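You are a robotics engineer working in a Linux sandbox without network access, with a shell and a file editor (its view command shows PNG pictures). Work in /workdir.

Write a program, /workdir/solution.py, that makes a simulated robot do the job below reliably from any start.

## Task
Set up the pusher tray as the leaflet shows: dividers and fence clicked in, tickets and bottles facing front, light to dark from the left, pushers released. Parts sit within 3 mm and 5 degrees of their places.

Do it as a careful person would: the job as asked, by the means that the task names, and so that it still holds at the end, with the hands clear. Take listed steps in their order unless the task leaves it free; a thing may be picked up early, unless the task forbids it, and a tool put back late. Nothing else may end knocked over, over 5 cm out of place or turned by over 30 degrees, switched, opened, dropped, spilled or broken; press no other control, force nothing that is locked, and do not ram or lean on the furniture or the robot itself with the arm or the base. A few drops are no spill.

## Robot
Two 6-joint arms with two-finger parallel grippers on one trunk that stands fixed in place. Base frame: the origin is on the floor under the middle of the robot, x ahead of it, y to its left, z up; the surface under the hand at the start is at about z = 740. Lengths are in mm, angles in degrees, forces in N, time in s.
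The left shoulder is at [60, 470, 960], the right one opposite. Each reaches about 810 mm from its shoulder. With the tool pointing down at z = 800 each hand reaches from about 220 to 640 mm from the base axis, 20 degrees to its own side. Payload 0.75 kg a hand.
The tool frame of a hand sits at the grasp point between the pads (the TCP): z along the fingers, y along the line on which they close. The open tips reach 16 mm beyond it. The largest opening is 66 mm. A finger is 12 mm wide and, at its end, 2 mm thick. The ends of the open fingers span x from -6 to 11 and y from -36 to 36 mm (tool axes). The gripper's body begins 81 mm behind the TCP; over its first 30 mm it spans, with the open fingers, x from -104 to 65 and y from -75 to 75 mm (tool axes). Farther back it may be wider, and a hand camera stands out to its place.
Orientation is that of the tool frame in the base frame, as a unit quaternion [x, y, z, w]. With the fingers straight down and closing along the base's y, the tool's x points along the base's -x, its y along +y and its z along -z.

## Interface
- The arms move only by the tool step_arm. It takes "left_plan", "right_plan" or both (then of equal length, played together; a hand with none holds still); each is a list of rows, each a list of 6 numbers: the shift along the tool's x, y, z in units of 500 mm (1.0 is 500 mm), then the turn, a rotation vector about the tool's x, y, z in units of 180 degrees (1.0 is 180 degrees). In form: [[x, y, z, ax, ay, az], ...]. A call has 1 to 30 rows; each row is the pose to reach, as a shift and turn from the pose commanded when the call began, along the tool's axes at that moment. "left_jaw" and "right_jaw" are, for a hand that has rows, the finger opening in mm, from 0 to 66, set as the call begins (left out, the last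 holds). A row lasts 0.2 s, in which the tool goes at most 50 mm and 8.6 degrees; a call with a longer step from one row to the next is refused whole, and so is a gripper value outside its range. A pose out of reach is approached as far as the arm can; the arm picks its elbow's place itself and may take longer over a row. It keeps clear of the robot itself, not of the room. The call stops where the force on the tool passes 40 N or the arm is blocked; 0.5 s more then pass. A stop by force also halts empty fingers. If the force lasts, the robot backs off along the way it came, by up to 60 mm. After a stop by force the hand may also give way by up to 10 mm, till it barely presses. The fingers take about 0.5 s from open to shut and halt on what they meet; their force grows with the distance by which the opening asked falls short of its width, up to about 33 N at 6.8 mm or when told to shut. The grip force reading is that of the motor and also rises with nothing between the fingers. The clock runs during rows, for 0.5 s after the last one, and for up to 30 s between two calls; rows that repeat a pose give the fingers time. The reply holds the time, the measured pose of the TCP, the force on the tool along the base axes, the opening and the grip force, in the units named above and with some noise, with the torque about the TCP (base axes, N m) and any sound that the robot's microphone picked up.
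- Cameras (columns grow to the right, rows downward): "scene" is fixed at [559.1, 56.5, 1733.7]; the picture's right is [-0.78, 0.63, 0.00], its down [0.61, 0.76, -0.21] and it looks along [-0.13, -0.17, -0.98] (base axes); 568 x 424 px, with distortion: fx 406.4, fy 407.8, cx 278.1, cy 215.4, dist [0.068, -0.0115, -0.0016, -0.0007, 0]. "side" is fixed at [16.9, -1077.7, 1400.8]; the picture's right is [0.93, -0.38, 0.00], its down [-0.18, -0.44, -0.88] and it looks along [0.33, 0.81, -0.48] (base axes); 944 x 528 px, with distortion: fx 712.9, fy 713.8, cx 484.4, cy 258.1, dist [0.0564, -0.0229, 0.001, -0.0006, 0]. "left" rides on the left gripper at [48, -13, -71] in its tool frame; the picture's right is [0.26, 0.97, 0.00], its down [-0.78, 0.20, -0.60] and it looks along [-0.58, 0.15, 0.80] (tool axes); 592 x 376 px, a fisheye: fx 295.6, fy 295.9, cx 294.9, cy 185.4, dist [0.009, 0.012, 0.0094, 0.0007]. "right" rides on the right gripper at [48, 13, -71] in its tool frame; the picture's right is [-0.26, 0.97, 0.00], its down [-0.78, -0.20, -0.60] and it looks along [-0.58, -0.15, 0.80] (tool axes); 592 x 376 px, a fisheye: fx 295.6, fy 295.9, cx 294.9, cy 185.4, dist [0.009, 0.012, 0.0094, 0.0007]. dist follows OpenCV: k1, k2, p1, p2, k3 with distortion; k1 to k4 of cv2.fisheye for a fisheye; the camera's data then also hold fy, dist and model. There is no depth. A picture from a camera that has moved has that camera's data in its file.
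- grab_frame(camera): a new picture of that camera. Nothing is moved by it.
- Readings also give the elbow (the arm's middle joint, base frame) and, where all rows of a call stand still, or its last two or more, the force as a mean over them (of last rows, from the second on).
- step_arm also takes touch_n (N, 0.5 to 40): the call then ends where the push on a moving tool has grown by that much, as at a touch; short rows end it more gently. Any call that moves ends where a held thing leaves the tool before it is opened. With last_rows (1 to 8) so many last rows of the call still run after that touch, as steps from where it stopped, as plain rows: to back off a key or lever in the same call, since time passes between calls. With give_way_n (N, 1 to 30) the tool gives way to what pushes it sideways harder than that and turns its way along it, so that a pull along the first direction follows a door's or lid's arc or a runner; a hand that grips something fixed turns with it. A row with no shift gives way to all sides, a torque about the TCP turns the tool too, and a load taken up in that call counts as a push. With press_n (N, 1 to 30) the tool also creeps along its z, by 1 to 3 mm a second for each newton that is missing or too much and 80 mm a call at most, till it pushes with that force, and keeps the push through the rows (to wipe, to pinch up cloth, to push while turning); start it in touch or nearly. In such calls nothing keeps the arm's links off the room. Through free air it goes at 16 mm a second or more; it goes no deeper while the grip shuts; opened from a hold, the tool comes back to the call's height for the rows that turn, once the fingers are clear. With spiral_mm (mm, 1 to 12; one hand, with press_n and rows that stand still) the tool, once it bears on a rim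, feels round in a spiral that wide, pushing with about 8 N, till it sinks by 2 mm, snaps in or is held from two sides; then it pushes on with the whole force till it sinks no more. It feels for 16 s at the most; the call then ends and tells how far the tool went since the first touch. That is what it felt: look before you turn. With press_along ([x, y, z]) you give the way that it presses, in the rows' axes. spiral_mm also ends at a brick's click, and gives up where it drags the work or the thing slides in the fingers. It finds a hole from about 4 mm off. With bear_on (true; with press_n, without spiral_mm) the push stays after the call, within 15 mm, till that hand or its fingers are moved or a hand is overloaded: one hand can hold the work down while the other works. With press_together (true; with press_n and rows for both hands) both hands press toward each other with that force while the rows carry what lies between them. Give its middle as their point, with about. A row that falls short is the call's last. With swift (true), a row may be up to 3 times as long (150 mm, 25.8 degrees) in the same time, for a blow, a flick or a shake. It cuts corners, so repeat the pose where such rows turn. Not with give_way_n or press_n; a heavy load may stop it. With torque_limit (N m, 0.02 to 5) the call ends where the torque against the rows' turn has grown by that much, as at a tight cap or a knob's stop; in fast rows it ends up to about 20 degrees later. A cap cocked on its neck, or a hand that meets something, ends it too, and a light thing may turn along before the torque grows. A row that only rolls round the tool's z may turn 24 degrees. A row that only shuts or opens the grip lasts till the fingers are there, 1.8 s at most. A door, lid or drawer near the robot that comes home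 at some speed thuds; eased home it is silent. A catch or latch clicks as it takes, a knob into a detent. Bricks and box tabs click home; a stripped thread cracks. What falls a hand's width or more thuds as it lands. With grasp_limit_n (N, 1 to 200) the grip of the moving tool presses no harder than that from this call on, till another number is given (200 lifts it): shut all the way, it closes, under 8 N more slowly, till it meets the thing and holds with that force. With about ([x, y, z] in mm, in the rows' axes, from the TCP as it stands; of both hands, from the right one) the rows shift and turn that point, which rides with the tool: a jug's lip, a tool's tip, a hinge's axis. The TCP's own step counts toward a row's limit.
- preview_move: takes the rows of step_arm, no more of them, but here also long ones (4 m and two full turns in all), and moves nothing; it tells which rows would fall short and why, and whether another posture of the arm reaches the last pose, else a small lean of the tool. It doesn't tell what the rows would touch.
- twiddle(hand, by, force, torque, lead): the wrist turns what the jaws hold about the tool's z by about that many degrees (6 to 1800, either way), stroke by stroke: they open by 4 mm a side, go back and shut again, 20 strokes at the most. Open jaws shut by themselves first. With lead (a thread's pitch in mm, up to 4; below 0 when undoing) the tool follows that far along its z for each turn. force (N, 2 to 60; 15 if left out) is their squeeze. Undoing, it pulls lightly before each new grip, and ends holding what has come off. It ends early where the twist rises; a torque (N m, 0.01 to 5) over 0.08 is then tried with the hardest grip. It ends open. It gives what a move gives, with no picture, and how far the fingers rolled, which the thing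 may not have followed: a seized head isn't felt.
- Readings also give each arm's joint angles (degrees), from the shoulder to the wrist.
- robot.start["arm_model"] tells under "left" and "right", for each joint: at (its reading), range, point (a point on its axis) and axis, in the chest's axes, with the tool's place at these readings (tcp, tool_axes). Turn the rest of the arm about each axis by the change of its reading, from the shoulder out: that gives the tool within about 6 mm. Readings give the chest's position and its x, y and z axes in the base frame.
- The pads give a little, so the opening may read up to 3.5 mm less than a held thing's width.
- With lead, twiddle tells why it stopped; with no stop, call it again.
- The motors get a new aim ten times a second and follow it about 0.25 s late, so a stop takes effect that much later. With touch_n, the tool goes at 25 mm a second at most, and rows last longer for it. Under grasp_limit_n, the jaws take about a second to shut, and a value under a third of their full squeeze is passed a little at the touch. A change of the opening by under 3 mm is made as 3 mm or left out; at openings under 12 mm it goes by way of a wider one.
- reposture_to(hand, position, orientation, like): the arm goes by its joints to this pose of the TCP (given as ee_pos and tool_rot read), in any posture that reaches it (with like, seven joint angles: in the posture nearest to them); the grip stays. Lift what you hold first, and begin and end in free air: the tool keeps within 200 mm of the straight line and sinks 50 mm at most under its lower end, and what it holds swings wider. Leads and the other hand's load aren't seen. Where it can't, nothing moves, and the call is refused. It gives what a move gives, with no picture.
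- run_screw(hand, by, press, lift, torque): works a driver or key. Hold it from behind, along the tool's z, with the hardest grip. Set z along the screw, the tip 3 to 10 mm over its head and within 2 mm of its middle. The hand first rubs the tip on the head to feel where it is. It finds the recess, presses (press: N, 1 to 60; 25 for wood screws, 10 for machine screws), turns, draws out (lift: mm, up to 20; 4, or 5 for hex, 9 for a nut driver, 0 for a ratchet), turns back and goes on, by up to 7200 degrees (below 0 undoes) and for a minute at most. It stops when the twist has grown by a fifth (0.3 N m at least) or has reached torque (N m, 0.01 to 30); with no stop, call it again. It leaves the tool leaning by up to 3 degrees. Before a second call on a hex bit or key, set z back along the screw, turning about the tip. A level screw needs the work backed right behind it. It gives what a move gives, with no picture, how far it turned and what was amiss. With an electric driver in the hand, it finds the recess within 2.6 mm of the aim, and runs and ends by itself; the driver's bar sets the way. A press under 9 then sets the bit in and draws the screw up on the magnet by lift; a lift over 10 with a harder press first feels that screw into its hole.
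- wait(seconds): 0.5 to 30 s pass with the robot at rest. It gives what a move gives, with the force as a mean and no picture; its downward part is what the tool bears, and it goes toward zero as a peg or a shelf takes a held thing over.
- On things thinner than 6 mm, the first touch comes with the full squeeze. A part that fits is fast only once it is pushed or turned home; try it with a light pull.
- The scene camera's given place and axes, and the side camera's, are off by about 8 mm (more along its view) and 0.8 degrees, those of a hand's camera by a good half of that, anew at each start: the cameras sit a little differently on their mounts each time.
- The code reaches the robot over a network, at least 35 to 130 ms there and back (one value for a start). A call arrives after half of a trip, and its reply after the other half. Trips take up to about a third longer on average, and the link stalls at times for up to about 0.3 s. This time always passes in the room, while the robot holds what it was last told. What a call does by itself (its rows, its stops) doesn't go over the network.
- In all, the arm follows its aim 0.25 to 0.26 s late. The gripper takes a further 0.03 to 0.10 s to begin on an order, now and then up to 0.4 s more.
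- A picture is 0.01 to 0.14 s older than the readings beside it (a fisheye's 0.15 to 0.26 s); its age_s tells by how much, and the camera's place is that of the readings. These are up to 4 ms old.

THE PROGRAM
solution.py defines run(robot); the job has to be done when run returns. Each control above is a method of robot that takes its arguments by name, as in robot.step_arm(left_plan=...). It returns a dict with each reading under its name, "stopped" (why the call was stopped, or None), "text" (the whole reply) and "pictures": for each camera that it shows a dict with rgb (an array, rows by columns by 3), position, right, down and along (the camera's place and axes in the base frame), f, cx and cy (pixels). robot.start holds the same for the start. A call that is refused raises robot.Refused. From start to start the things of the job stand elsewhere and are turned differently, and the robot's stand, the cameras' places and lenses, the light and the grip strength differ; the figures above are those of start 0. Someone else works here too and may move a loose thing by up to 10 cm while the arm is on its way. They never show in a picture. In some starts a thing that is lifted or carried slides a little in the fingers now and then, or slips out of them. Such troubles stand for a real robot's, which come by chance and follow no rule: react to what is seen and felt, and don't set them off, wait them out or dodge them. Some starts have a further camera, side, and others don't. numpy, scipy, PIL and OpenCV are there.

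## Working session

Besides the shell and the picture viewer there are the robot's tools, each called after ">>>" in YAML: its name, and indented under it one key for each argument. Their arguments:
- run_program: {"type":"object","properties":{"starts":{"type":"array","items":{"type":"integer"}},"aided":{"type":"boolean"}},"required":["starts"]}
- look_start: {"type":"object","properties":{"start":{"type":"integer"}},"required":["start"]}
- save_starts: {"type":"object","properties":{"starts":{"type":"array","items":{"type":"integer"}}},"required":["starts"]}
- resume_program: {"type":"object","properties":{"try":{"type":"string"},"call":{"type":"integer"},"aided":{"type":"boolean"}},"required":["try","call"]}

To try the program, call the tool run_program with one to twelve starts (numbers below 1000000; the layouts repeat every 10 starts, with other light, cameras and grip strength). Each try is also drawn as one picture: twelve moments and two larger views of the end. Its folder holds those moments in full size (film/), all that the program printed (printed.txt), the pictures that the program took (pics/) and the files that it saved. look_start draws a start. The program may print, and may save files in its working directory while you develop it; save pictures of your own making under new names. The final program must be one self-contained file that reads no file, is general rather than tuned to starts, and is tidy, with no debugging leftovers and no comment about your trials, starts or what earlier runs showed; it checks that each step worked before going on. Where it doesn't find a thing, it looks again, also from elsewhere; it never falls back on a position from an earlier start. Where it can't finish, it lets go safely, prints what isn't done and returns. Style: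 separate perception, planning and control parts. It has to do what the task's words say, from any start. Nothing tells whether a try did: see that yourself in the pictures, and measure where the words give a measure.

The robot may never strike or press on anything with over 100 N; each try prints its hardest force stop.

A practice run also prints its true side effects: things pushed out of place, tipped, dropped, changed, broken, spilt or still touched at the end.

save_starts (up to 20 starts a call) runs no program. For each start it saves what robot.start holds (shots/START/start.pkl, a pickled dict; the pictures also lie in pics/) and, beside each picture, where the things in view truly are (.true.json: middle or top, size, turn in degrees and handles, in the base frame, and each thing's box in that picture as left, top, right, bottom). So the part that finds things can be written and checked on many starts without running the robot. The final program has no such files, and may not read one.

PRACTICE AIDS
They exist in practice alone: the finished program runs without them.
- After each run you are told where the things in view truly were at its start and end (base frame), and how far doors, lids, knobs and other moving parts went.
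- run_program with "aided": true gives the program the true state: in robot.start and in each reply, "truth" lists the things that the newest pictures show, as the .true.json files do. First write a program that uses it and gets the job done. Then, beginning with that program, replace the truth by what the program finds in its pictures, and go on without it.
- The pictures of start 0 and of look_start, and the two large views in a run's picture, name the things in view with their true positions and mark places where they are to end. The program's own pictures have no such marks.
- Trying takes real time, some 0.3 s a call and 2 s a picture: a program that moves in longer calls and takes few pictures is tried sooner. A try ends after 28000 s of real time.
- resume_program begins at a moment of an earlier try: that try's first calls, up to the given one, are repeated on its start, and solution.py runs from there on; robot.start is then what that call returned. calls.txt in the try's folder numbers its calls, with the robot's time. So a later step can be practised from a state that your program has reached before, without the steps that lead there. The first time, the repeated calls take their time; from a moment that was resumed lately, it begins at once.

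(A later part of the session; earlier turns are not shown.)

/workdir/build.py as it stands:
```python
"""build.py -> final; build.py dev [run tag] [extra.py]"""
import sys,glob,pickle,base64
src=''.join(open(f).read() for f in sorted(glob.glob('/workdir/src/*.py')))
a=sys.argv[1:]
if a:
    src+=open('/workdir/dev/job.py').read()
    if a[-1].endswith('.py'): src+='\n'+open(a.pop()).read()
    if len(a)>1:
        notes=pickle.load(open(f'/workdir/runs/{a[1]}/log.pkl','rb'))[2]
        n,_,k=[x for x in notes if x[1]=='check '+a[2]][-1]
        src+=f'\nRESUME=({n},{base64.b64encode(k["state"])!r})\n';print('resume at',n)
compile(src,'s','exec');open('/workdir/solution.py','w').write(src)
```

>>> run_program:
  starts: [140,143,146,147]
  aided: true

```text
start 140: the program ran to its end; ended at 1342 s after 739 calls; force stops 0; side effects: none; picture: runs/034_start140/film.png
truly, at the start (base frame, mm): pusher tray middle [392.0, -78.0, 749.0], turned -89.0 degrees; ivory price ticket middle [304.0, 185.0, 766.0], turned -102.0 degrees; flat ivory foundation bottle middle [321.0, -239.0, 787.0], turned -73.0 degrees; flat ivory foundation bottle middle [421.0, -391.0, 787.0], turned -77.0 degrees; flat ivory foundation bottle middle [468.0, -303.0, 787.0], turned -112.0 degrees; tan price ticket middle [290.0, 117.0, 766.0], turned -102.0 degrees; flat tan foundation bottle middle [315.0, -303.0, 787.0], turned -100.0 degrees; flat tan foundation bottle middle [377.0, -241.0, 787.0], turned -86.0 degrees; flat tan foundation bottle middle [591.0, -313.0, 787.0], turned -78.0 degrees; cocoa price ticket middle [319.0, 254.0, 766.0], turned -102.0 degrees; flat cocoa foundation bottle middle [332.0, -377.0, 787.0], turned -74.0 degrees;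 flat cocoa foundation bottle middle [380.0, -310.0, 787.0], turned -77.0 degrees; flat cocoa foundation bottle middle [554.0, -189.0, 787.0], turned -91.0 degrees; lane divider middle [514.0, 277.0, 759.0], turned -67.0 degrees; lane divider middle [507.0, 207.0, 759.0], turned -84.0 degrees; lane divider middle [492.0, 149.0, 759.0], turned -95.0 degrees
truly, at the end (base frame, mm): pusher tray middle [392.0, -78.0, 749.0], turned -89.0 degrees; ivory price ticket middle [293.0, -28.0, 767.0], turned -89.0 degrees; flat ivory foundation bottle middle [329.0, -26.0, 805.0], turned -89.0 degrees; flat ivory foundation bottle middle [381.0, -25.0, 805.0], turned -89.0 degrees; flat ivory foundation bottle middle [355.0, -26.0, 805.0], turned -89.0 degrees; tan price ticket middle [293.0, -80.0, 767.0], turned -89.0 degrees; flat tan foundation bottle middle [356.0, -80.0, 805.0], turned -89.0 degrees; flat tan foundation bottle middle [330.0, -79.0, 805.0], turned -89.0 degrees; flat tan foundation bottle middle [382.0, -80.0, 805.0], turned -89.0 degrees; cocoa price ticket middle [294.0, -132.0, 767.0], turned -89.0 degrees; flat cocoa foundation bottle middle [382.0, -130.0, 805.0], turned -89.0 degrees; flat cocoa foundation bottle middle [330.0, -133.0, 805.0], turned -89.0 degrees; flat cocoa foundation bottle middle [356.0, -132.0, 805.0], turned -89.0 degrees; lane divider middle [408.0, 0.0, 771.0], turned -89.0 degrees; lane divider middle [409.0, -52.0, 771.0], turned -89.0 degrees; lane divider middle [410.0, -104.0, 771.0], turned -89.0 degrees
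143 high divider 1 7.2
239 MOVE thing fence [391. 219.] believed [409. 316.]
241 Trouble: the fence is not where it was
256 find fence (([391, 221, 764.]), 0, -90)
311 MOVE rack [308. 190.] believed [284. 264.]
313 Trouble: the tan ticket is not where it was
328 find ivory ticket (([307, 192, 766.]), 0, -99)
328 find tan ticket (([295, 122, 766.]), 0, -100)
498 MOVE tray [401. -72.] believed [ 430. -163.]
511 Trouble: the tray is not where it was
612 MOVE thing tan bottle [ 605. -303.] believed [ 569. -388.]
614 Trouble: the tan bottle is not where it was
626 find tan bottle (([ 605, -304, 787.]), 0, 11)
calls 739 cpu 479

start 143: the program ran to its end; ended at 2359 s after 983 calls; force stops 0; side effects: none; picture: runs/034_start143/film.png
truly, at the start (base frame, mm): pusher tray middle [394.0, -65.0, 749.0], turned -100.0 degrees; ivory price ticket middle [291.0, 188.0, 766.0], turned -102.0 degrees; flat ivory foundation bottle middle [347.0, -225.0, 787.0], turned -86.0 degrees; flat ivory foundation bottle middle [443.0, -378.0, 787.0], turned -77.0 degrees; flat ivory foundation bottle middle [473.0, -309.0, 787.0], turned -88.0 degrees; tan price ticket middle [276.0, 120.0, 766.0], turned -102.0 degrees; flat tan foundation bottle middle [325.0, -305.0, 787.0], turned -84.0 degrees; flat tan foundation bottle middle [432.0, -238.0, 787.0], turned -86.0 degrees; flat tan foundation bottle middle [585.0, -370.0, 787.0], turned -76.0 degrees; cocoa price ticket middle [305.0, 257.0, 766.0], turned -102.0 degrees; flat cocoa foundation bottle middle [281.0, -333.0, 787.0], turned -90.0 degrees; flat cocoa foundation bottle middle [373.0, -350.0, 787.0], turned -96.0 degrees; flat cocoa foundation bottle middle [516.0, -225.0, 787.0],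 turned -78.0 degrees; lane divider middle [427.0, 309.0, 759.0], turned -89.0 degrees; lane divider middle [504.0, 236.0, 759.0], turned -99.0 degrees; lane divider middle [494.0, 154.0, 759.0], turned -89.0 degrees
truly, at the end (base frame, mm): pusher tray middle [388.0, -77.0, 749.0], turned -95.0 degrees; ivory price ticket middle [294.0, -17.0, 767.0], turned -95.0 degrees; flat ivory foundation bottle middle [340.0, -21.0, 805.0], turned -99.0 degrees; flat ivory foundation bottle middle [376.0, -31.0, 827.0], turned 109.0 degrees; flat ivory foundation bottle middle [413.0, -28.0, 771.0], turned -99.0 degrees; tan price ticket middle [289.0, -68.0, 767.0], turned -95.0 degrees; flat tan foundation bottle middle [358.0, -76.0, 805.0], turned -94.0 degrees; flat tan foundation bottle middle [330.0, -74.0, 805.0], turned -95.0 degrees; flat tan foundation bottle middle [384.0, -79.0, 805.0], turned -95.0 degrees; cocoa price ticket middle [285.0, -121.0, 767.0], turned -95.0 degrees; flat cocoa foundation bottle middle [352.0, -125.0, 805.0], turned -96.0 degrees; flat cocoa foundation bottle middle [378.0, -130.0, 805.0], turned -96.0 degrees; flat cocoa foundation bottle middle [323.0, -124.0, 805.0], turned -96.0 degrees; lane divider middle [412.0, -1.0, 771.0], turned -95.0 degrees; lane divider middle [407.0, -53.0, 771.0], turned -95.0 degrees; lane divider middle [403.0, -105.0, 771.0], turned -95.0 degrees
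130 MOVE thing divider [499. 158.] believed [501. 94.]
133 Trouble: the divider is not where it was
148 find divider (([499, 158, 759.]), 0, -179)
284 MOVE rack [295. 190.] believed [268. 271.]
286 Trouble: the tan ticket is not where it was
302 find ivory ticket (([293, 191, 766.]), 0, -100)
302 find tan ticket (([280, 122, 767.]), 0, -101)
525 MOVE tray [400. -63.] believed [346. -18.]
538 Trouble: the tray is not where it was
553 find ivory bottle LOST None
563 find ivory bottle LOST [ 627. -162. 768.]
573 find ivory bottle LOST None
584 find ivory bottle LOST [633. 104. 756.]
594 find ivory bottle LOST [631. 104. 755.]
606 find ivory bottle LOST None
606 Trouble: the ivory bottle cannot be found
619 find ivory bottle LOST None
629 find ivory bottle LOST [ 621. -161. 767.]
639 find ivory bottle LOST [ 638. -162. 761.]
650 find ivory bottle LOST [633. 103. 757.]
660 find ivory bottle (([631, 104, 758.]), 91, 4)
713 Trouble: no hand can bring a part to the place of the ivory bottle 3
725 find ivory bottle LOST [633. 104. 752.]
735 find ivory bottle LOST [631. 104. 756.]
745 find ivory bottle LOST [629. 103. 759.]
755 find ivory bottle LOST [631. 103. 757.]
766 find ivory bottle LOST [ 618. -222. 762.]
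776 find ivory bottle LOST [ 610. -164. 794.]
787 find ivory bottle LOST None
787 Trouble: the ivory bottle cannot be found
799 find ivory bottle LOST [632. 104. 753.]
809 find ivory bottle (([632, 104, 758.]), 92, 7)
819 Trouble: no hand can bring a part to the place of the ivory bottle 3
831 find ivory bottle LOST [631. 104. 755.]
841 find ivory bottle LOST [633. 104. 751.]
851 find ivory bottle LOST [647. 127. 774.]
853 find ivory bottle LOST None
864 find ivory bottle LOST [ 627. -162. 768.]
874 find ivory bottle LOST None
885 find ivory bottle LOST None
885 Trouble: the ivory bottle cannot be found
897 find ivory bottle LOST [631. 135. 755.]
907 find ivory bottle LOST None
917 find ivory bottle LOST None
928 find ivory bottle LOST [ 615. -158. 773.]
938 find ivory bottle LOST [ 638. -157. 775.]
949 find ivory bottle LOST None
949 Trouble: the ivory bottle cannot be found
961 find ivory bottle LOST None
971 find ivory bottle LOST [631. 104. 756.]
981 find ivory bottle (([634, 104, 758.]), 91, 5)
981 Trouble: no hand can bring a part to the place of the ivory bottle 3
983 Not done: ivory bottle 3, release of 3 pushers
calls 983 cpu 1227

start 146: the program ran to its end; ended at 1455 s after 785 calls; force stops 0; side effects: none; picture: runs/034_start146/film.png
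truly, at the start (base frame, mm): pusher tray middle [372.0, -61.0, 749.0], turned -99.0 degrees; ivory price ticket middle [258.0, 217.0, 766.0], turned -89.0 degrees; flat ivory foundation bottle middle [343.0, -220.0, 787.0], turned -63.0 degrees; flat ivory foundation bottle middle [423.0, -405.0, 787.0], turned -73.0 degrees; flat ivory foundation bottle middle [574.0, -331.0, 787.0], turned -111.0 degrees; tan price ticket middle [259.0, 147.0, 766.0], turned -89.0 degrees; flat tan foundation bottle middle [277.0, -334.0, 787.0], turned -115.0 degrees; flat tan foundation bottle middle [438.0, -231.0, 787.0], turned -87.0 degrees; flat tan foundation bottle middle [513.0, -381.0, 787.0], turned -121.0 degrees; cocoa price ticket middle [257.0, 287.0, 766.0], turned -89.0 degrees; flat cocoa foundation bottle middle [298.0, -415.0, 787.0], turned -99.0 degrees; flat cocoa foundation bottle middle [357.0, -298.0, 787.0], turned -73.0 degrees; flat cocoa foundation bottle middle [526.0, -232.0, 787.0], turned -129.0 degrees; lane divider middle [594.0, 273.0, 759.0], turned -67.0 degrees; lane divider middle [545.0, 205.0, 759.0], turned -90.0 degrees; lane divider middle [468.0, 149.0, 759.0], turned -87.0 degrees
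truly, at the end (base frame, mm): pusher tray middle [372.0, -61.0, 749.0], turned -99.0 degrees; ivory price ticket middle [282.0, 6.0, 767.0], turned -99.0 degrees; flat ivory foundation bottle middle [318.0, 0.0, 805.0], turned -99.0 degrees; flat ivory foundation bottle middle [369.0, -6.0, 805.0], turned -99.0 degrees; flat ivory foundation bottle middle [344.0, -3.0, 805.0], turned -99.0 degrees; tan price ticket middle [274.0, -45.0, 767.0], turned -99.0 degrees; flat tan foundation bottle middle [336.0, -54.0, 805.0], turned -99.0 degrees; flat tan foundation bottle middle [310.0, -52.0, 805.0], turned -99.0 degrees; flat tan foundation bottle middle [361.0, -61.0, 805.0], turned -99.0 degrees; cocoa price ticket middle [266.0, -98.0, 767.0], turned -99.0 degrees; flat cocoa foundation bottle middle [353.0, -112.0, 805.0], turned -99.0 degrees; flat cocoa foundation bottle middle [302.0, -105.0, 805.0], turned -99.0 degrees; flat cocoa foundation bottle middle [328.0, -108.0, 805.0], turned -99.0 degrees; lane divider middle [400.0, 14.0, 771.0], turned -99.0 degrees; lane divider middle [392.0, -38.0, 771.0], turned -99.0 degrees; lane divider middle [384.0, -89.0, 771.0], turned -99.0 degrees
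156 MOVE thing divider [544. 203.] believed [484. 210.]
158 Trouble: the divider is not where it was
173 find divider (([543, 204, 759.]), 0, -1)
305 MOVE rack [257. 219.] believed [343. 258.]
307 Trouble: the ivory ticket is not where it was
323 find ivory ticket (([258, 219, 766.]), 0, -90)
361 MOVE thing ivory bottle [ 340. -219.] believed [ 255. -213.]
364 Trouble: the ivory bottle is not where it was
376 find ivory bottle (([ 340, -220, 787.]), 0, 26)
449 Trouble: the right arm was stopped: stopped in row 5 (right hand): the held
464 find cocoa bottle (([ 355, -296, 787.]), 0, 16)
528 MOVE tray [369. -60.] believed [ 363. -123.]
541 Trouble: the tray is not where it was
601 Trouble: the right arm was stopped: stopped in row 6 (right hand): the held
617 find cocoa bottle (([ 524, -230, 787.]), 0, -40)
calls 785 cpu 453

start 147: the program ran to its end; ended at 1505 s after 829 calls; force stops 0; side effects: none; picture: runs/034_start147/film.png
truly, at the start (base frame, mm): pusher tray middle [469.0, -83.0, 749.0], turned -98.0 degrees; ivory price ticket middle [340.0, 211.0, 766.0], turned -80.0 degrees; flat ivory foundation bottle middle [301.0, -232.0, 787.0], turned -56.0 degrees; flat ivory foundation bottle middle [470.0, -401.0, 787.0], turned -74.0 degrees; flat ivory foundation bottle middle [564.0, -319.0, 787.0], turned -68.0 degrees; tan price ticket middle [352.0, 142.0, 766.0], turned -80.0 degrees; flat tan foundation bottle middle [367.0, -247.0, 787.0], turned -73.0 degrees; flat tan foundation bottle middle [445.0, -233.0, 787.0], turned -61.0 degrees; flat tan foundation bottle middle [558.0, -398.0, 787.0], turned -93.0 degrees; cocoa price ticket middle [328.0, 280.0, 766.0], turned -80.0 degrees; flat cocoa foundation bottle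 middle [360.0, -375.0, 787.0], turned -70.0 degrees; flat cocoa foundation bottle middle [491.0, -310.0, 787.0], turned -91.0 degrees; flat cocoa foundation bottle middle [501.0, -235.0, 787.0], turned -87.0 degrees; lane divider middle [564.0, 285.0, 759.0], turned -69.0 degrees; lane divider middle [573.0, 223.0, 759.0], turned -95.0 degrees; lane divider middle [504.0, 61.0, 759.0], turned -80.0 degrees
truly, at the end (base frame, mm): pusher tray middle [469.0, -84.0, 749.0], turned -98.0 degrees; ivory price ticket middle [379.0, -17.0, 767.0], turned -98.0 degrees; flat ivory foundation bottle middle [414.0, -25.0, 805.0], turned -98.0 degrees; flat ivory foundation bottle middle [466.0, -31.0, 805.0], turned -98.0 degrees; flat ivory foundation bottle middle [440.0, -27.0, 805.0], turned -98.0 degrees; tan price ticket middle [371.0, -69.0, 767.0], turned -98.0 degrees; flat tan foundation bottle middle [407.0, -74.0, 805.0], turned -98.0 degrees; flat tan foundation bottle middle [459.0, -82.0, 805.0], turned -98.0 degrees; flat tan foundation bottle middle [433.0, -79.0, 805.0], turned -98.0 degrees; cocoa price ticket middle [363.0, -121.0, 767.0], turned -98.0 degrees; flat cocoa foundation bottle middle [426.0, -131.0, 805.0], turned -98.0 degrees; flat cocoa foundation bottle middle [400.0, -127.0, 805.0], turned -98.0 degrees; flat cocoa foundation bottle middle [451.0, -134.0, 805.0], turned -98.0 degrees; lane divider middle [497.0, -9.0, 771.0], turned -98.0 degrees; lane divider middle [490.0, -60.0, 771.0], turned -99.0 degrees; lane divider middle [475.0, -163.0, 771.0], turned -98.0 degrees
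185 MOVE thing divider [559. 281.] believed [562. 217.]
187 Trouble: the divider is not where it was
202 find divider (([559, 282, 759.]), 0, -160)
259 MOVE tray [460. -86.] believed [440. -37.]
272 Trouble: the tray is not where it was
378 MOVE rack [335. 209.] believed [283. 126.]
380 Trouble: the ivory ticket is not where it was
396 find ivory ticket (([336, 210, 764.]), 0, -81)
469 Trouble: the right arm was stopped: stopped in row 4 (right hand): the held
482 find tan bottle (([ 385, -207, 764.]), 89, 84)
518 MOVE thing cocoa bottle [ 490. -238.] believed [ 580. -203.]
597 Trouble: the cocoa bottle is not where it was
609 find cocoa bottle LOST [ 490. -199. 783.]
620 find cocoa bottle (([ 490, -199, 786.]), 54, -10)
calls 829 cpu 424
```

```bash
cd /workdir; python3 build.py; cmp solution.py v/solution_034.py && echo same; grep -c -E "pickle|truth|Rec\(|DEV_" solution.py; tail -3 solution.py
```

```text
same
0

def run(robot):
    Job(robot).carry_out()
```

>>> run_program:
  starts: [2200,2311,2422,2533,2644,2755,2866,2977,3088,3199,640215,918276]

```text
start 2200: the program ran to its end; ended at 984 s after 607 calls; force stops 0; side effects: none; picture: runs/035_start2200/film.png
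truly, at the start (base frame, mm): pusher tray middle [392.0, -78.0, 749.0], turned -89.0 degrees; ivory price ticket middle [304.0, 185.0, 766.0], turned -102.0 degrees; flat ivory foundation bottle middle [321.0, -239.0, 787.0], turned -73.0 degrees; flat ivory foundation bottle middle [421.0, -391.0, 787.0], turned -77.0 degrees; flat ivory foundation bottle middle [468.0, -303.0, 787.0], turned -112.0 degrees; tan price ticket middle [290.0, 117.0, 766.0], turned -102.0 degrees; flat tan foundation bottle middle [315.0, -303.0, 787.0], turned -100.0 degrees; flat tan foundation bottle middle [377.0, -241.0, 787.0], turned -86.0 degrees; flat tan foundation bottle middle [591.0, -313.0, 787.0], turned -78.0 degrees; cocoa price ticket middle [319.0, 254.0, 766.0], turned -102.0 degrees; flat cocoa foundation bottle middle [332.0, -377.0, 787.0], turned -74.0 degrees; flat cocoa foundation bottle middle [380.0, -310.0, 787.0], turned -77.0 degrees; flat cocoa foundation bottle middle [554.0, -189.0, 787.0], turned -91.0 degrees; lane divider middle [514.0, 277.0, 759.0], turned -67.0 degrees; lane divider middle [507.0, 207.0, 759.0], turned -84.0 degrees; lane divider middle [492.0, 149.0, 759.0], turned -95.0 degrees
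truly, at the end (base frame, mm): pusher tray middle [392.0, -78.0, 749.0], turned -89.0 degrees; ivory price ticket middle [292.0, -28.0, 767.0], turned -89.0 degrees; flat ivory foundation bottle middle [329.0, -27.0, 805.0], turned -89.0 degrees; flat ivory foundation bottle middle [381.0, -26.0, 805.0], turned -89.0 degrees; flat ivory foundation bottle middle [355.0, -27.0, 805.0], turned -89.0 degrees; tan price ticket middle [293.0, -79.0, 767.0], turned -89.0 degrees; flat tan foundation bottle middle [356.0, -79.0, 805.0], turned -89.0 degrees; flat tan foundation bottle middle [330.0, -81.0, 805.0], turned -89.0 degrees; flat tan foundation bottle middle [382.0, -79.0, 805.0], turned -89.0 degrees; cocoa price ticket middle [294.0, -132.0, 767.0], turned -89.0 degrees; flat cocoa foundation bottle middle [383.0, -132.0, 805.0], turned -89.0 degrees; flat cocoa foundation bottle middle [331.0, -132.0, 805.0], turned -89.0 degrees; flat cocoa foundation bottle middle [357.0, -131.0, 805.0], turned -89.0 degrees; lane divider middle [408.0, 0.0, 771.0], turned -89.0 degrees; lane divider middle [409.0, -52.0, 771.0], turned -89.0 degrees; lane divider middle [410.0, -104.0, 771.0], turned -89.0 degrees

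start 2311: the program ran to its end; ended at 1097 s after 670 calls; force stops 0; side effects: none; picture: runs/035_start2311/film.png
truly, at the start (base frame, mm): pusher tray middle [400.0, -94.0, 749.0], turned -91.0 degrees; ivory price ticket middle [275.0, 124.0, 766.0], turned -89.0 degrees; flat ivory foundation bottle middle [328.0, -238.0, 787.0], turned -90.0 degrees; flat ivory foundation bottle middle [414.0, -375.0, 787.0], turned -122.0 degrees; flat ivory foundation bottle middle [469.0, -305.0, 787.0], turned -82.0 degrees; tan price ticket middle [276.0, 54.0, 766.0], turned -89.0 degrees; flat tan foundation bottle middle [270.0, -233.0, 787.0], turned -82.0 degrees; flat tan foundation bottle middle [401.0, -229.0, 787.0], turned -79.0 degrees; flat tan foundation bottle middle [514.0, -396.0, 787.0], turned -90.0 degrees; cocoa price ticket middle [274.0, 194.0, 766.0], turned -89.0 degrees; flat cocoa foundation bottle middle [326.0, -333.0, 787.0], turned -106.0 degrees; flat cocoa foundation bottle middle [385.0, -299.0, 787.0], turned -80.0 degrees; flat cocoa foundation bottle middle [518.0, -233.0, 787.0], turned -83.0 degrees; lane divider middle [542.0, 259.0, 759.0], turned -88.0 degrees; lane divider middle [597.0, 192.0, 759.0], turned -96.0 degrees; lane divider middle [547.0, 145.0, 759.0], turned -92.0 degrees
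truly, at the end (base frame, mm): pusher tray middle [400.0, -93.0, 749.0], turned -91.0 degrees; ivory price ticket middle [302.0, -40.0, 767.0], turned -91.0 degrees; flat ivory foundation bottle middle [339.0, -41.0, 805.0], turned -91.0 degrees; flat ivory foundation bottle middle [391.0, -40.0, 805.0], turned -91.0 degrees; flat ivory foundation bottle middle [365.0, -39.0, 805.0], turned -91.0 degrees; tan price ticket middle [301.0, -91.0, 767.0], turned -91.0 degrees; flat tan foundation bottle middle [364.0, -93.0, 805.0], turned -91.0 degrees; flat tan foundation bottle middle [338.0, -93.0, 805.0], turned -91.0 degrees; flat tan foundation bottle middle [390.0, -95.0, 805.0], turned -91.0 degrees; cocoa price ticket middle [300.0, -144.0, 767.0], turned -91.0 degrees; flat cocoa foundation bottle middle [389.0, -147.0, 805.0], turned -91.0 degrees; flat cocoa foundation bottle middle [337.0, -144.0, 805.0], turned -91.0 degrees; flat cocoa foundation bottle middle [363.0, -146.0, 805.0], turned -91.0 degrees; lane divider middle [419.0, -16.0, 771.0], turned -91.0 degrees; lane divider middle [418.0, -68.0, 771.0], turned -91.0 degrees; lane divider middle [417.0, -120.0, 771.0], turned -91.0 degrees

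start 2422: the program ran to its end; ended at 1088 s after 642 calls; force stops 0; side effects: none; picture: runs/035_start2422/film.png
truly, at the start (base frame, mm): pusher tray middle [441.0, -39.0, 749.0], turned -89.0 degrees; ivory price ticket middle [284.0, 122.0, 766.0], turned -88.0 degrees; flat ivory foundation bottle middle [343.0, -189.0, 787.0], turned -115.0 degrees; flat ivory foundation bottle middle [438.0, -403.0, 787.0], turned -74.0 degrees; flat ivory foundation bottle middle [597.0, -312.0, 787.0], turned -103.0 degrees; tan price ticket middle [287.0, 52.0, 766.0], turned -88.0 degrees; flat tan foundation bottle middle [306.0, -275.0, 787.0], turned -59.0 degrees; flat tan foundation bottle middle [402.0, -215.0, 787.0], turned -75.0 degrees; flat tan foundation bottle middle [476.0, -296.0, 787.0], turned -86.0 degrees; cocoa price ticket middle [281.0, 192.0, 766.0], turned -88.0 degrees; flat cocoa foundation bottle middle [281.0, -351.0, 787.0], turned -104.0 degrees; flat cocoa foundation bottle middle [400.0, -312.0, 787.0], turned -92.0 degrees; flat cocoa foundation bottle middle [529.0, -194.0, 787.0], turned -99.0 degrees; lane divider middle [516.0, 264.0, 759.0], turned -77.0 degrees; lane divider middle [560.0, 188.0, 759.0], turned -93.0 degrees; lane divider middle [496.0, 140.0, 759.0], turned -86.0 degrees
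truly, at the end (base frame, mm): pusher tray middle [441.0, -39.0, 749.0], turned -89.0 degrees; ivory price ticket middle [341.0, 12.0, 767.0], turned -89.0 degrees; flat ivory foundation bottle middle [377.0, 12.0, 805.0], turned -89.0 degrees; flat ivory foundation bottle middle [429.0, 14.0, 805.0], turned -89.0 degrees; flat ivory foundation bottle middle [403.0, 12.0, 805.0], turned -89.0 degrees; tan price ticket middle [341.0, -41.0, 767.0], turned -89.0 degrees; flat tan foundation bottle middle [404.0, -40.0, 805.0], turned -89.0 degrees; flat tan foundation bottle middle [378.0, -40.0, 805.0], turned -89.0 degrees; flat tan foundation bottle middle [430.0, -39.0, 805.0], turned -89.0 degrees; cocoa price ticket middle [342.0, -92.0, 767.0], turned -89.0 degrees; flat cocoa foundation bottle middle [431.0, -92.0, 805.0], turned -89.0 degrees; flat cocoa foundation bottle middle [405.0, -92.0, 805.0], turned -89.0 degrees; flat cocoa foundation bottle middle [379.0, -93.0, 805.0], turned -89.0 degrees; lane divider middle [456.0, 39.0, 771.0], turned -89.0 degrees; lane divider middle [457.0, -13.0, 771.0], turned -89.0 degrees; lane divider middle [458.0, -65.0, 771.0], turned -89.0 degrees

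start 2533: the program ran to its end; ended at 1112 s after 655 calls; force stops 0; side effects: none; picture: runs/035_start2533/film.png
truly, at the start (base frame, mm): pusher tray middle [394.0, -65.0, 749.0], turned -100.0 degrees; ivory price ticket middle [291.0, 188.0, 766.0], turned -102.0 degrees; flat ivory foundation bottle middle [347.0, -225.0, 787.0], turned -86.0 degrees; flat ivory foundation bottle middle [443.0, -378.0, 787.0], turned -77.0 degrees; flat ivory foundation bottle middle [473.0, -309.0, 787.0], turned -88.0 degrees; tan price ticket middle [276.0, 120.0, 766.0], turned -102.0 degrees; flat tan foundation bottle middle [325.0, -305.0, 787.0], turned -84.0 degrees; flat tan foundation bottle middle [432.0, -238.0, 787.0], turned -86.0 degrees; flat tan foundation bottle middle [585.0, -370.0, 787.0], turned -76.0 degrees; cocoa price ticket middle [305.0, 257.0, 766.0], turned -102.0 degrees; flat cocoa foundation bottle middle [281.0, -333.0, 787.0], turned -90.0 degrees; flat cocoa foundation bottle middle [373.0, -350.0, 787.0], turned -96.0 degrees; flat cocoa foundation bottle middle [516.0, -225.0, 787.0], turned -78.0 degrees; lane divider middle [427.0, 309.0, 759.0], turned -89.0 degrees; lane divider middle [504.0, 236.0, 759.0], turned -99.0 degrees; lane divider middle [494.0, 154.0, 759.0], turned -89.0 degrees
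truly, at the end (base frame, mm): pusher tray middle [394.0, -65.0, 749.0], turned -100.0 degrees; ivory price ticket middle [306.0, 4.0, 767.0], turned -100.0 degrees; flat ivory foundation bottle middle [342.0, -3.0, 805.0], turned -100.0 degrees; flat ivory foundation bottle middle [393.0, -12.0, 805.0], turned -100.0 degrees; flat ivory foundation bottle middle [368.0, -7.0, 805.0], turned -100.0 degrees; tan price ticket middle [297.0, -47.0, 767.0], turned -100.0 degrees; flat tan foundation bottle middle [359.0, -59.0, 805.0], turned -100.0 degrees; flat tan foundation bottle middle [333.0, -56.0, 805.0], turned -100.0 degrees; flat tan foundation bottle middle [384.0, -64.0, 805.0], turned -100.0 degrees; cocoa price ticket middle [288.0, -100.0, 767.0], turned -100.0 degrees; flat cocoa foundation bottle middle [349.0, -112.0, 805.0], turned -100.0 degrees; flat cocoa foundation bottle middle [375.0, -117.0, 805.0], turned -100.0 degrees; flat cocoa foundation bottle middle [324.0, -106.0, 805.0], turned -100.0 degrees; lane divider middle [425.0, 8.0, 771.0], turned -100.0 degrees; lane divider middle [416.0, -43.0, 771.0], turned -100.0 degrees; lane divider middle [407.0, -94.0, 771.0], turned -100.0 degrees
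Trouble: the right arm was stopped: stopped in row 6 (right hand): the held thing left the tool; the commanded pose is now the measured one

start 2644: the program ran to its end; ended at 1093 s after 675 calls; force stops 0; side effects: none; picture: runs/035_start2644/film.png
truly, at the start (base frame, mm): pusher tray middle [384.0, -68.0, 749.0], turned -79.0 degrees; ivory price ticket middle [301.0, 195.0, 766.0], turned -107.0 degrees; flat ivory foundation bottle middle [347.0, -238.0, 787.0], turned -78.0 degrees; flat ivory foundation bottle middle [422.0, -378.0, 787.0], turned -70.0 degrees; flat ivory foundation bottle middle [503.0, -308.0, 787.0], turned -68.0 degrees; tan price ticket middle [280.0, 129.0, 766.0], turned -107.0 degrees; flat tan foundation bottle middle [321.0, -319.0, 787.0], turned -89.0 degrees; flat tan foundation bottle middle [446.0, -242.0, 787.0], turned -71.0 degrees; flat tan foundation bottle middle [541.0, -413.0, 787.0], turned -75.0 degrees; cocoa price ticket middle [321.0, 262.0, 766.0], turned -107.0 degrees; flat cocoa foundation bottle middle [289.0, -403.0, 787.0], turned -110.0 degrees; flat cocoa foundation bottle middle [383.0, -307.0, 787.0], turned -81.0 degrees; flat cocoa foundation bottle middle [508.0, -244.0, 787.0], turned -93.0 degrees; lane divider middle [552.0, 285.0, 759.0], turned -101.0 degrees; lane divider middle [569.0, 211.0, 759.0], turned -73.0 degrees; lane divider middle [522.0, 138.0, 759.0], turned -87.0 degrees
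truly, at the end (base frame, mm): pusher tray middle [384.0, -68.0, 749.0], turned -79.0 degrees; ivory price ticket middle [277.0, -34.0, 767.0], turned -79.0 degrees; flat ivory foundation bottle middle [313.0, -29.0, 805.0], turned -79.0 degrees; flat ivory foundation bottle middle [364.0, -19.0, 805.0], turned -79.0 degrees; flat ivory foundation bottle middle [338.0, -24.0, 805.0], turned -79.0 degrees; tan price ticket middle [287.0, -85.0, 767.0], turned -79.0 degrees; flat tan foundation bottle middle [348.0, -75.0, 805.0], turned -79.0 degrees; flat tan foundation bottle middle [322.0, -79.0, 805.0], turned -79.0 degrees; flat tan foundation bottle middle [374.0, -70.0, 805.0], turned -79.0 degrees; cocoa price ticket middle [296.0, -137.0, 767.0], turned -79.0 degrees; flat cocoa foundation bottle middle [383.0, -120.0, 805.0], turned -79.0 degrees; flat cocoa foundation bottle middle [333.0, -132.0, 805.0], turned -79.0 degrees; flat cocoa foundation bottle middle [358.0, -127.0, 805.0], turned -79.0 degrees; lane divider middle [386.0, 12.0, 771.0], turned -80.0 degrees; lane divider middle [396.0, -39.0, 771.0], turned -80.0 degrees; lane divider middle [405.0, -90.0, 771.0], turned -79.0 degrees

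start 2755: the program ran to its end; ended at 1130 s after 666 calls; force stops 0; side effects: none; picture: runs/035_start2755/film.png
truly, at the start (base frame, mm): pusher tray middle [406.0, -64.0, 749.0], turned -82.0 degrees; ivory price ticket middle [316.0, 162.0, 766.0], turned -97.0 degrees; flat ivory foundation bottle middle [333.0, -217.0, 787.0], turned -59.0 degrees; flat ivory foundation bottle middle [435.0, -412.0, 787.0], turned -80.0 degrees; flat ivory foundation bottle middle [473.0, -318.0, 787.0], turned -81.0 degrees; tan price ticket middle [308.0, 93.0, 766.0], turned -97.0 degrees; flat tan foundation bottle middle [347.0, -315.0, 787.0], turned -121.0 degrees; flat tan foundation bottle middle [430.0, -217.0, 787.0], turned -91.0 degrees; flat tan foundation bottle middle [494.0, -390.0, 787.0], turned -73.0 degrees; cocoa price ticket middle [324.0, 232.0, 766.0], turned -97.0 degrees; flat cocoa foundation bottle middle [276.0, -282.0, 787.0], turned -82.0 degrees; flat cocoa foundation bottle middle [408.0, -342.0, 787.0], turned -80.0 degrees; flat cocoa foundation bottle middle [484.0, -213.0, 787.0], turned -92.0 degrees; lane divider middle [561.0, 278.0, 759.0], turned -67.0 degrees; lane divider middle [542.0, 199.0, 759.0], turned -91.0 degrees; lane divider middle [540.0, 149.0, 759.0], turned -89.0 degrees
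truly, at the end (base frame, mm): pusher tray middle [406.0, -64.0, 749.0], turned -82.0 degrees; ivory price ticket middle [300.0, -27.0, 767.0], turned -82.0 degrees; flat ivory foundation bottle middle [337.0, -21.0, 805.0], turned -82.0 degrees; flat ivory foundation bottle middle [389.0, -13.0, 805.0], turned -82.0 degrees; flat ivory foundation bottle middle [363.0, -19.0, 805.0], turned -82.0 degrees; tan price ticket middle [307.0, -79.0, 767.0], turned -82.0 degrees; flat tan foundation bottle middle [370.0, -69.0, 805.0], turned -82.0 degrees; flat tan foundation bottle middle [345.0, -74.0, 805.0], turned -82.0 degrees; flat tan foundation bottle middle [396.0, -67.0, 805.0], turned -82.0 degrees; cocoa price ticket middle [315.0, -130.0, 767.0], turned -82.0 degrees; flat cocoa foundation bottle middle [377.0, -121.0, 805.0], turned -82.0 degrees; flat cocoa foundation bottle middle [403.0, -118.0, 805.0], turned -82.0 degrees; flat cocoa foundation bottle middle [352.0, -125.0, 805.0], turned -82.0 degrees; lane divider middle [412.0, 16.0, 771.0], turned -82.0 degrees; lane divider middle [420.0, -36.0, 771.0], turned -82.0 degrees; lane divider middle [427.0, -87.0, 771.0], turned -82.0 degrees

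start 2866: the program ran to its end; ended at 968 s after 597 calls; force stops 0; side effects: none; picture: runs/035_start2866/film.png
truly, at the start (base frame, mm): pusher tray middle [372.0, -61.0, 749.0], turned -99.0 degrees; ivory price ticket middle [258.0, 217.0, 766.0], turned -89.0 degrees; flat ivory foundation bottle middle [343.0, -220.0, 787.0], turned -63.0 degrees; flat ivory foundation bottle middle [423.0, -405.0, 787.0], turned -73.0 degrees; flat ivory foundation bottle middle [574.0, -331.0, 787.0], turned -111.0 degrees; tan price ticket middle [259.0, 147.0, 766.0], turned -89.0 degrees; flat tan foundation bottle middle [277.0, -334.0, 787.0], turned -115.0 degrees; flat tan foundation bottle middle [438.0, -231.0, 787.0], turned -87.0 degrees; flat tan foundation bottle middle [513.0, -381.0, 787.0], turned -121.0 degrees; cocoa price ticket middle [257.0, 287.0, 766.0], turned -89.0 degrees; flat cocoa foundation bottle middle [298.0, -415.0, 787.0], turned -99.0 degrees; flat cocoa foundation bottle middle [357.0, -298.0, 787.0], turned -73.0 degrees; flat cocoa foundation bottle middle [526.0, -232.0, 787.0], turned -129.0 degrees; lane divider middle [594.0, 273.0, 759.0], turned -67.0 degrees; lane divider middle [545.0, 205.0, 759.0], turned -90.0 degrees; lane divider middle [468.0, 149.0, 759.0], turned -87.0 degrees
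truly, at the end (base frame, mm): pusher tray middle [372.0, -61.0, 749.0], turned -99.0 degrees; ivory price ticket middle [282.0, 6.0, 767.0], turned -99.0 degrees; flat ivory foundation bottle middle [318.0, 1.0, 805.0], turned -99.0 degrees; flat ivory foundation bottle middle [369.0, -8.0, 805.0], turned -99.0 degrees; flat ivory foundation bottle middle [343.0, -5.0, 805.0], turned -99.0 degrees; tan price ticket middle [273.0, -46.0, 767.0], turned -99.0 degrees; flat tan foundation bottle middle [335.0, -56.0, 805.0], turned -99.0 degrees; flat tan foundation bottle middle [310.0, -52.0, 805.0], turned -99.0 degrees; flat tan foundation bottle middle [361.0, -61.0, 805.0], turned -99.0 degrees; cocoa price ticket middle [266.0, -96.0, 767.0], turned -99.0 degrees; flat cocoa foundation bottle middle [353.0, -111.0, 805.0], turned -99.0 degrees; flat cocoa foundation bottle middle [302.0, -104.0, 805.0], turned -99.0 degrees; flat cocoa foundation bottle middle [328.0, -108.0, 805.0], turned -99.0 degrees; lane divider middle [400.0, 14.0, 771.0], turned -99.0 degrees; lane divider middle [392.0, -38.0, 771.0], turned -99.0 degrees; lane divider middle [384.0, -89.0, 771.0], turned -98.0 degrees

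start 2977: the program ran to its end; ended at 1037 s after 634 calls; force stops 0; side effects: none; picture: runs/035_start2977/film.png
truly, at the start (base frame, mm): pusher tray middle [469.0, -83.0, 749.0], turned -98.0 degrees; ivory price ticket middle [340.0, 211.0, 766.0], turned -80.0 degrees; flat ivory foundation bottle middle [301.0, -232.0, 787.0], turned -56.0 degrees; flat ivory foundation bottle middle [470.0, -401.0, 787.0], turned -74.0 degrees; flat ivory foundation bottle middle [564.0, -319.0, 787.0], turned -68.0 degrees; tan price ticket middle [352.0, 142.0, 766.0], turned -80.0 degrees; flat tan foundation bottle middle [367.0, -247.0, 787.0], turned -73.0 degrees; flat tan foundation bottle middle [445.0, -233.0, 787.0], turned -61.0 degrees; flat tan foundation bottle middle [558.0, -398.0, 787.0], turned -93.0 degrees; cocoa price ticket middle [328.0, 280.0, 766.0], turned -80.0 degrees; flat cocoa foundation bottle middle [360.0, -375.0, 787.0], turned -70.0 degrees; flat cocoa foundation bottle middle [491.0, -310.0, 787.0], turned -91.0 degrees; flat cocoa foundation bottle middle [501.0, -235.0, 787.0], turned -87.0 degrees; lane divider middle [564.0, 285.0, 759.0], turned -69.0 degrees; lane divider middle [573.0, 223.0, 759.0], turned -95.0 degrees; lane divider middle [504.0, 61.0, 759.0], turned -80.0 degrees
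truly, at the end (base frame, mm): pusher tray middle [469.0, -83.0, 749.0], turned -98.0 degrees; ivory price ticket middle [378.0, -18.0, 767.0], turned -98.0 degrees; flat ivory foundation bottle middle [414.0, -24.0, 805.0], turned -98.0 degrees; flat ivory foundation bottle middle [466.0, -29.0, 805.0], turned -98.0 degrees; flat ivory foundation bottle middle [440.0, -26.0, 805.0], turned -98.0 degrees; tan price ticket middle [371.0, -69.0, 767.0], turned -98.0 degrees; flat tan foundation bottle middle [433.0, -78.0, 805.0], turned -98.0 degrees; flat tan foundation bottle middle [407.0, -75.0, 805.0], turned -98.0 degrees; flat tan foundation bottle middle [459.0, -82.0, 805.0], turned -98.0 degrees; cocoa price ticket middle [363.0, -121.0, 767.0], turned -98.0 degrees; flat cocoa foundation bottle middle [452.0, -133.0, 805.0], turned -98.0 degrees; flat cocoa foundation bottle middle [426.0, -129.0, 805.0], turned -98.0 degrees; flat cocoa foundation bottle middle [400.0, -127.0, 805.0], turned -98.0 degrees; lane divider middle [497.0, -9.0, 771.0], turned -98.0 degrees; lane divider middle [490.0, -60.0, 771.0], turned -98.0 degrees; lane divider middle [475.0, -163.0, 771.0], turned -98.0 degrees

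start 3088: the program ran to its end; ended at 1120 s after 651 calls; force stops 0; side effects: none; picture: runs/035_start3088/film.png
truly, at the start (base frame, mm): pusher tray middle [447.0, -39.0, 749.0], turned -95.0 degrees; ivory price ticket middle [298.0, 194.0, 766.0], turned -83.0 degrees; flat ivory foundation bottle middle [345.0, -237.0, 787.0], turned -97.0 degrees; flat ivory foundation bottle middle [420.0, -399.0, 787.0], turned -93.0 degrees; flat ivory foundation bottle middle [549.0, -327.0, 787.0], turned -87.0 degrees; tan price ticket middle [307.0, 124.0, 766.0], turned -83.0 degrees; flat tan foundation bottle middle [282.0, -222.0, 787.0], turned -90.0 degrees; flat tan foundation bottle middle [405.0, -206.0, 787.0], turned -73.0 degrees; flat tan foundation bottle middle [472.0, -320.0, 787.0], turned -71.0 degrees; cocoa price ticket middle [290.0, 263.0, 766.0], turned -83.0 degrees; flat cocoa foundation bottle middle [302.0, -410.0, 787.0], turned -83.0 degrees; flat cocoa foundation bottle middle [341.0, -318.0, 787.0], turned -68.0 degrees; flat cocoa foundation bottle middle [464.0, -195.0, 787.0], turned -66.0 degrees; lane divider middle [480.0, 287.0, 759.0], turned -86.0 degrees; lane divider middle [537.0, 236.0, 759.0], turned -80.0 degrees; lane divider middle [476.0, 145.0, 759.0], turned -95.0 degrees
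truly, at the end (base frame, mm): pusher tray middle [447.0, -39.0, 749.0], turned -95.0 degrees; ivory price ticket middle [353.0, 22.0, 767.0], turned -95.0 degrees; flat ivory foundation bottle middle [389.0, 16.0, 805.0], turned -95.0 degrees; flat ivory foundation bottle middle [441.0, 14.0, 805.0], turned -95.0 degrees; flat ivory foundation bottle middle [415.0, 16.0, 805.0], turned -95.0 degrees; tan price ticket middle [348.0, -29.0, 767.0], turned -95.0 degrees; flat tan foundation bottle middle [411.0, -36.0, 805.0], turned -95.0 degrees; flat tan foundation bottle middle [384.0, -35.0, 805.0], turned -95.0 degrees; flat tan foundation bottle middle [437.0, -36.0, 805.0], turned -95.0 degrees; cocoa price ticket middle [343.0, -81.0, 767.0], turned -95.0 degrees; flat cocoa foundation bottle middle [432.0, -91.0, 805.0], turned -95.0 degrees; flat cocoa foundation bottle middle [406.0, -87.0, 805.0], turned -95.0 degrees; flat cocoa foundation bottle middle [380.0, -86.0, 805.0], turned -95.0 degrees; lane divider middle [471.0, 37.0, 771.0], turned -95.0 degrees; lane divider middle [466.0, -14.0, 771.0], turned -95.0 degrees; lane divider middle [461.0, -66.0, 771.0], turned -95.0 degrees

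start 3199: the program ran to its end; ended at 1177 s after 672 calls; force stops 0; side effects: none; picture: runs/035_start3199/film.png
truly, at the start (base frame, mm): pusher tray middle [397.0, -43.0, 749.0], turned -89.0 degrees; ivory price ticket middle [301.0, 175.0, 766.0], turned -104.0 degrees; flat ivory foundation bottle middle [293.0, -212.0, 787.0], turned -87.0 degrees; flat ivory foundation bottle middle [408.0, -379.0, 787.0], turned -107.0 degrees; flat ivory foundation bottle middle [500.0, -312.0, 787.0], turned -115.0 degrees; tan price ticket middle [283.0, 107.0, 766.0], turned -104.0 degrees; flat tan foundation bottle middle [332.0, -314.0, 787.0], turned -102.0 degrees; flat tan foundation bottle middle [357.0, -209.0, 787.0], turned -87.0 degrees; flat tan foundation bottle middle [569.0, -364.0, 787.0], turned -73.0 degrees; cocoa price ticket middle [318.0, 243.0, 766.0], turned -104.0 degrees; flat cocoa foundation bottle middle [299.0, -408.0, 787.0], turned -115.0 degrees; flat cocoa foundation bottle middle [418.0, -186.0, 787.0], turned -104.0 degrees; flat cocoa foundation bottle middle [414.0, -266.0, 787.0], turned -105.0 degrees; lane divider middle [495.0, 308.0, 759.0], turned -97.0 degrees; lane divider middle [571.0, 232.0, 759.0], turned -63.0 degrees; lane divider middle [505.0, 155.0, 759.0], turned -90.0 degrees
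truly, at the end (base frame, mm): pusher tray middle [397.0, -43.0, 749.0], turned -89.0 degrees; ivory price ticket middle [297.0, 9.0, 767.0], turned -89.0 degrees; flat ivory foundation bottle middle [333.0, 8.0, 805.0], turned -89.0 degrees; flat ivory foundation bottle middle [359.0, 9.0, 805.0], turned -89.0 degrees; flat ivory foundation bottle middle [385.0, 9.0, 805.0], turned -89.0 degrees; tan price ticket middle [297.0, -43.0, 767.0], turned -89.0 degrees; flat tan foundation bottle middle [360.0, -43.0, 805.0], turned -89.0 degrees; flat tan foundation bottle middle [334.0, -42.0, 805.0], turned -89.0 degrees; flat tan foundation bottle middle [386.0, -42.0, 805.0], turned -89.0 degrees; cocoa price ticket middle [298.0, -96.0, 767.0], turned -89.0 degrees; flat cocoa foundation bottle middle [387.0, -96.0, 805.0], turned -89.0 degrees; flat cocoa foundation bottle middle [335.0, -96.0, 805.0], turned -89.0 degrees; flat cocoa foundation bottle middle [361.0, -96.0, 805.0], turned -89.0 degrees; lane divider middle [413.0, 35.0, 771.0], turned -90.0 degrees; lane divider middle [413.0, -17.0, 771.0], turned -90.0 degrees; lane divider middle [414.0, -69.0, 771.0], turned -89.0 degrees
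Trouble: the right arm was stopped: stopped in row 4 (right hand): the held thing left the tool; the commanded pose is now the measured one

start 640215: the program ran to its end; ended at 1074 s after 666 calls; force stops 0; side effects: none; picture: runs/035_start640215/film.png
truly, at the start (base frame, mm): pusher tray middle [406.0, -64.0, 749.0], turned -82.0 degrees; ivory price ticket middle [316.0, 162.0, 766.0], turned -97.0 degrees; flat ivory foundation bottle middle [333.0, -217.0, 787.0], turned -59.0 degrees; flat ivory foundation bottle middle [435.0, -412.0, 787.0], turned -80.0 degrees; flat ivory foundation bottle middle [473.0, -318.0, 787.0], turned -81.0 degrees; tan price ticket middle [308.0, 93.0, 766.0], turned -97.0 degrees; flat tan foundation bottle middle [347.0, -315.0, 787.0], turned -121.0 degrees; flat tan foundation bottle middle [430.0, -217.0, 787.0], turned -91.0 degrees; flat tan foundation bottle middle [494.0, -390.0, 787.0], turned -73.0 degrees; cocoa price ticket middle [324.0, 232.0, 766.0], turned -97.0 degrees; flat cocoa foundation bottle middle [276.0, -282.0, 787.0], turned -82.0 degrees; flat cocoa foundation bottle middle [408.0, -342.0, 787.0], turned -80.0 degrees; flat cocoa foundation bottle middle [484.0, -213.0, 787.0], turned -92.0 degrees; lane divider middle [561.0, 278.0, 759.0], turned -67.0 degrees; lane divider middle [542.0, 199.0, 759.0], turned -91.0 degrees; lane divider middle [540.0, 149.0, 759.0], turned -89.0 degrees
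truly, at the end (base frame, mm): pusher tray middle [406.0, -64.0, 749.0], turned -82.0 degrees; ivory price ticket middle [301.0, -26.0, 767.0], turned -82.0 degrees; flat ivory foundation bottle middle [337.0, -21.0, 805.0], turned -82.0 degrees; flat ivory foundation bottle middle [389.0, -14.0, 805.0], turned -82.0 degrees; flat ivory foundation bottle middle [363.0, -17.0, 805.0], turned -82.0 degrees; tan price ticket middle [308.0, -78.0, 767.0], turned -82.0 degrees; flat tan foundation bottle middle [370.0, -70.0, 805.0], turned -82.0 degrees; flat tan foundation bottle middle [345.0, -73.0, 805.0], turned -82.0 degrees; flat tan foundation bottle middle [396.0, -66.0, 805.0], turned -82.0 degrees; cocoa price ticket middle [315.0, -130.0, 767.0], turned -82.0 degrees; flat cocoa foundation bottle middle [378.0, -122.0, 805.0], turned -82.0 degrees; flat cocoa foundation bottle middle [403.0, -118.0, 805.0], turned -82.0 degrees; flat cocoa foundation bottle middle [352.0, -126.0, 805.0], turned -82.0 degrees; lane divider middle [412.0, 16.0, 771.0], turned -82.0 degrees; lane divider middle [420.0, -36.0, 771.0], turned -82.0 degrees; lane divider middle [427.0, -87.0, 771.0], turned -82.0 degrees

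start 918276: the program ran to its end; ended at 1021 s after 606 calls; force stops 0; side effects: none; picture: runs/035_start918276/film.png
truly, at the start (base frame, mm): pusher tray middle [372.0, -61.0, 749.0], turned -99.0 degrees; ivory price ticket middle [258.0, 217.0, 766.0], turned -89.0 degrees; flat ivory foundation bottle middle [343.0, -220.0, 787.0], turned -63.0 degrees; flat ivory foundation bottle middle [423.0, -405.0, 787.0], turned -73.0 degrees; flat ivory foundation bottle middle [574.0, -331.0, 787.0], turned -111.0 degrees; tan price ticket middle [259.0, 147.0, 766.0], turned -89.0 degrees; flat tan foundation bottle middle [277.0, -334.0, 787.0], turned -115.0 degrees; flat tan foundation bottle middle [438.0, -231.0, 787.0], turned -87.0 degrees; flat tan foundation bottle middle [513.0, -381.0, 787.0], turned -121.0 degrees; cocoa price ticket middle [257.0, 287.0, 766.0], turned -89.0 degrees; flat cocoa foundation bottle middle [298.0, -415.0, 787.0], turned -99.0 degrees; flat cocoa foundation bottle middle [357.0, -298.0, 787.0], turned -73.0 degrees; flat cocoa foundation bottle middle [526.0, -232.0, 787.0], turned -129.0 degrees; lane divider middle [594.0, 273.0, 759.0], turned -67.0 degrees; lane divider middle [545.0, 205.0, 759.0], turned -90.0 degrees; lane divider middle [468.0, 149.0, 759.0], turned -87.0 degrees
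truly, at the end (base frame, mm): pusher tray middle [372.0, -61.0, 749.0], turned -99.0 degrees; ivory price ticket middle [282.0, 6.0, 767.0], turned -99.0 degrees; flat ivory foundation bottle middle [318.0, -1.0, 805.0], turned -99.0 degrees; flat ivory foundation bottle middle [369.0, -9.0, 805.0], turned -99.0 degrees; flat ivory foundation bottle middle [344.0, -2.0, 805.0], turned -99.0 degrees; tan price ticket middle [274.0, -46.0, 767.0], turned -99.0 degrees; flat tan foundation bottle middle [335.0, -56.0, 805.0], turned -99.0 degrees; flat tan foundation bottle middle [310.0, -53.0, 805.0], turned -99.0 degrees; flat tan foundation bottle middle [361.0, -61.0, 805.0], turned -99.0 degrees; cocoa price ticket middle [266.0, -98.0, 767.0], turned -99.0 degrees; flat cocoa foundation bottle middle [353.0, -112.0, 805.0], turned -99.0 degrees; flat cocoa foundation bottle middle [302.0, -105.0, 805.0], turned -99.0 degrees; flat cocoa foundation bottle middle [327.0, -109.0, 805.0], turned -99.0 degrees; lane divider middle [400.0, 14.0, 771.0], turned -99.0 degrees; lane divider middle [392.0, -38.0, 771.0], turned -99.0 degrees; lane divider middle [384.0, -89.0, 771.0], turned -99.0 degrees
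```

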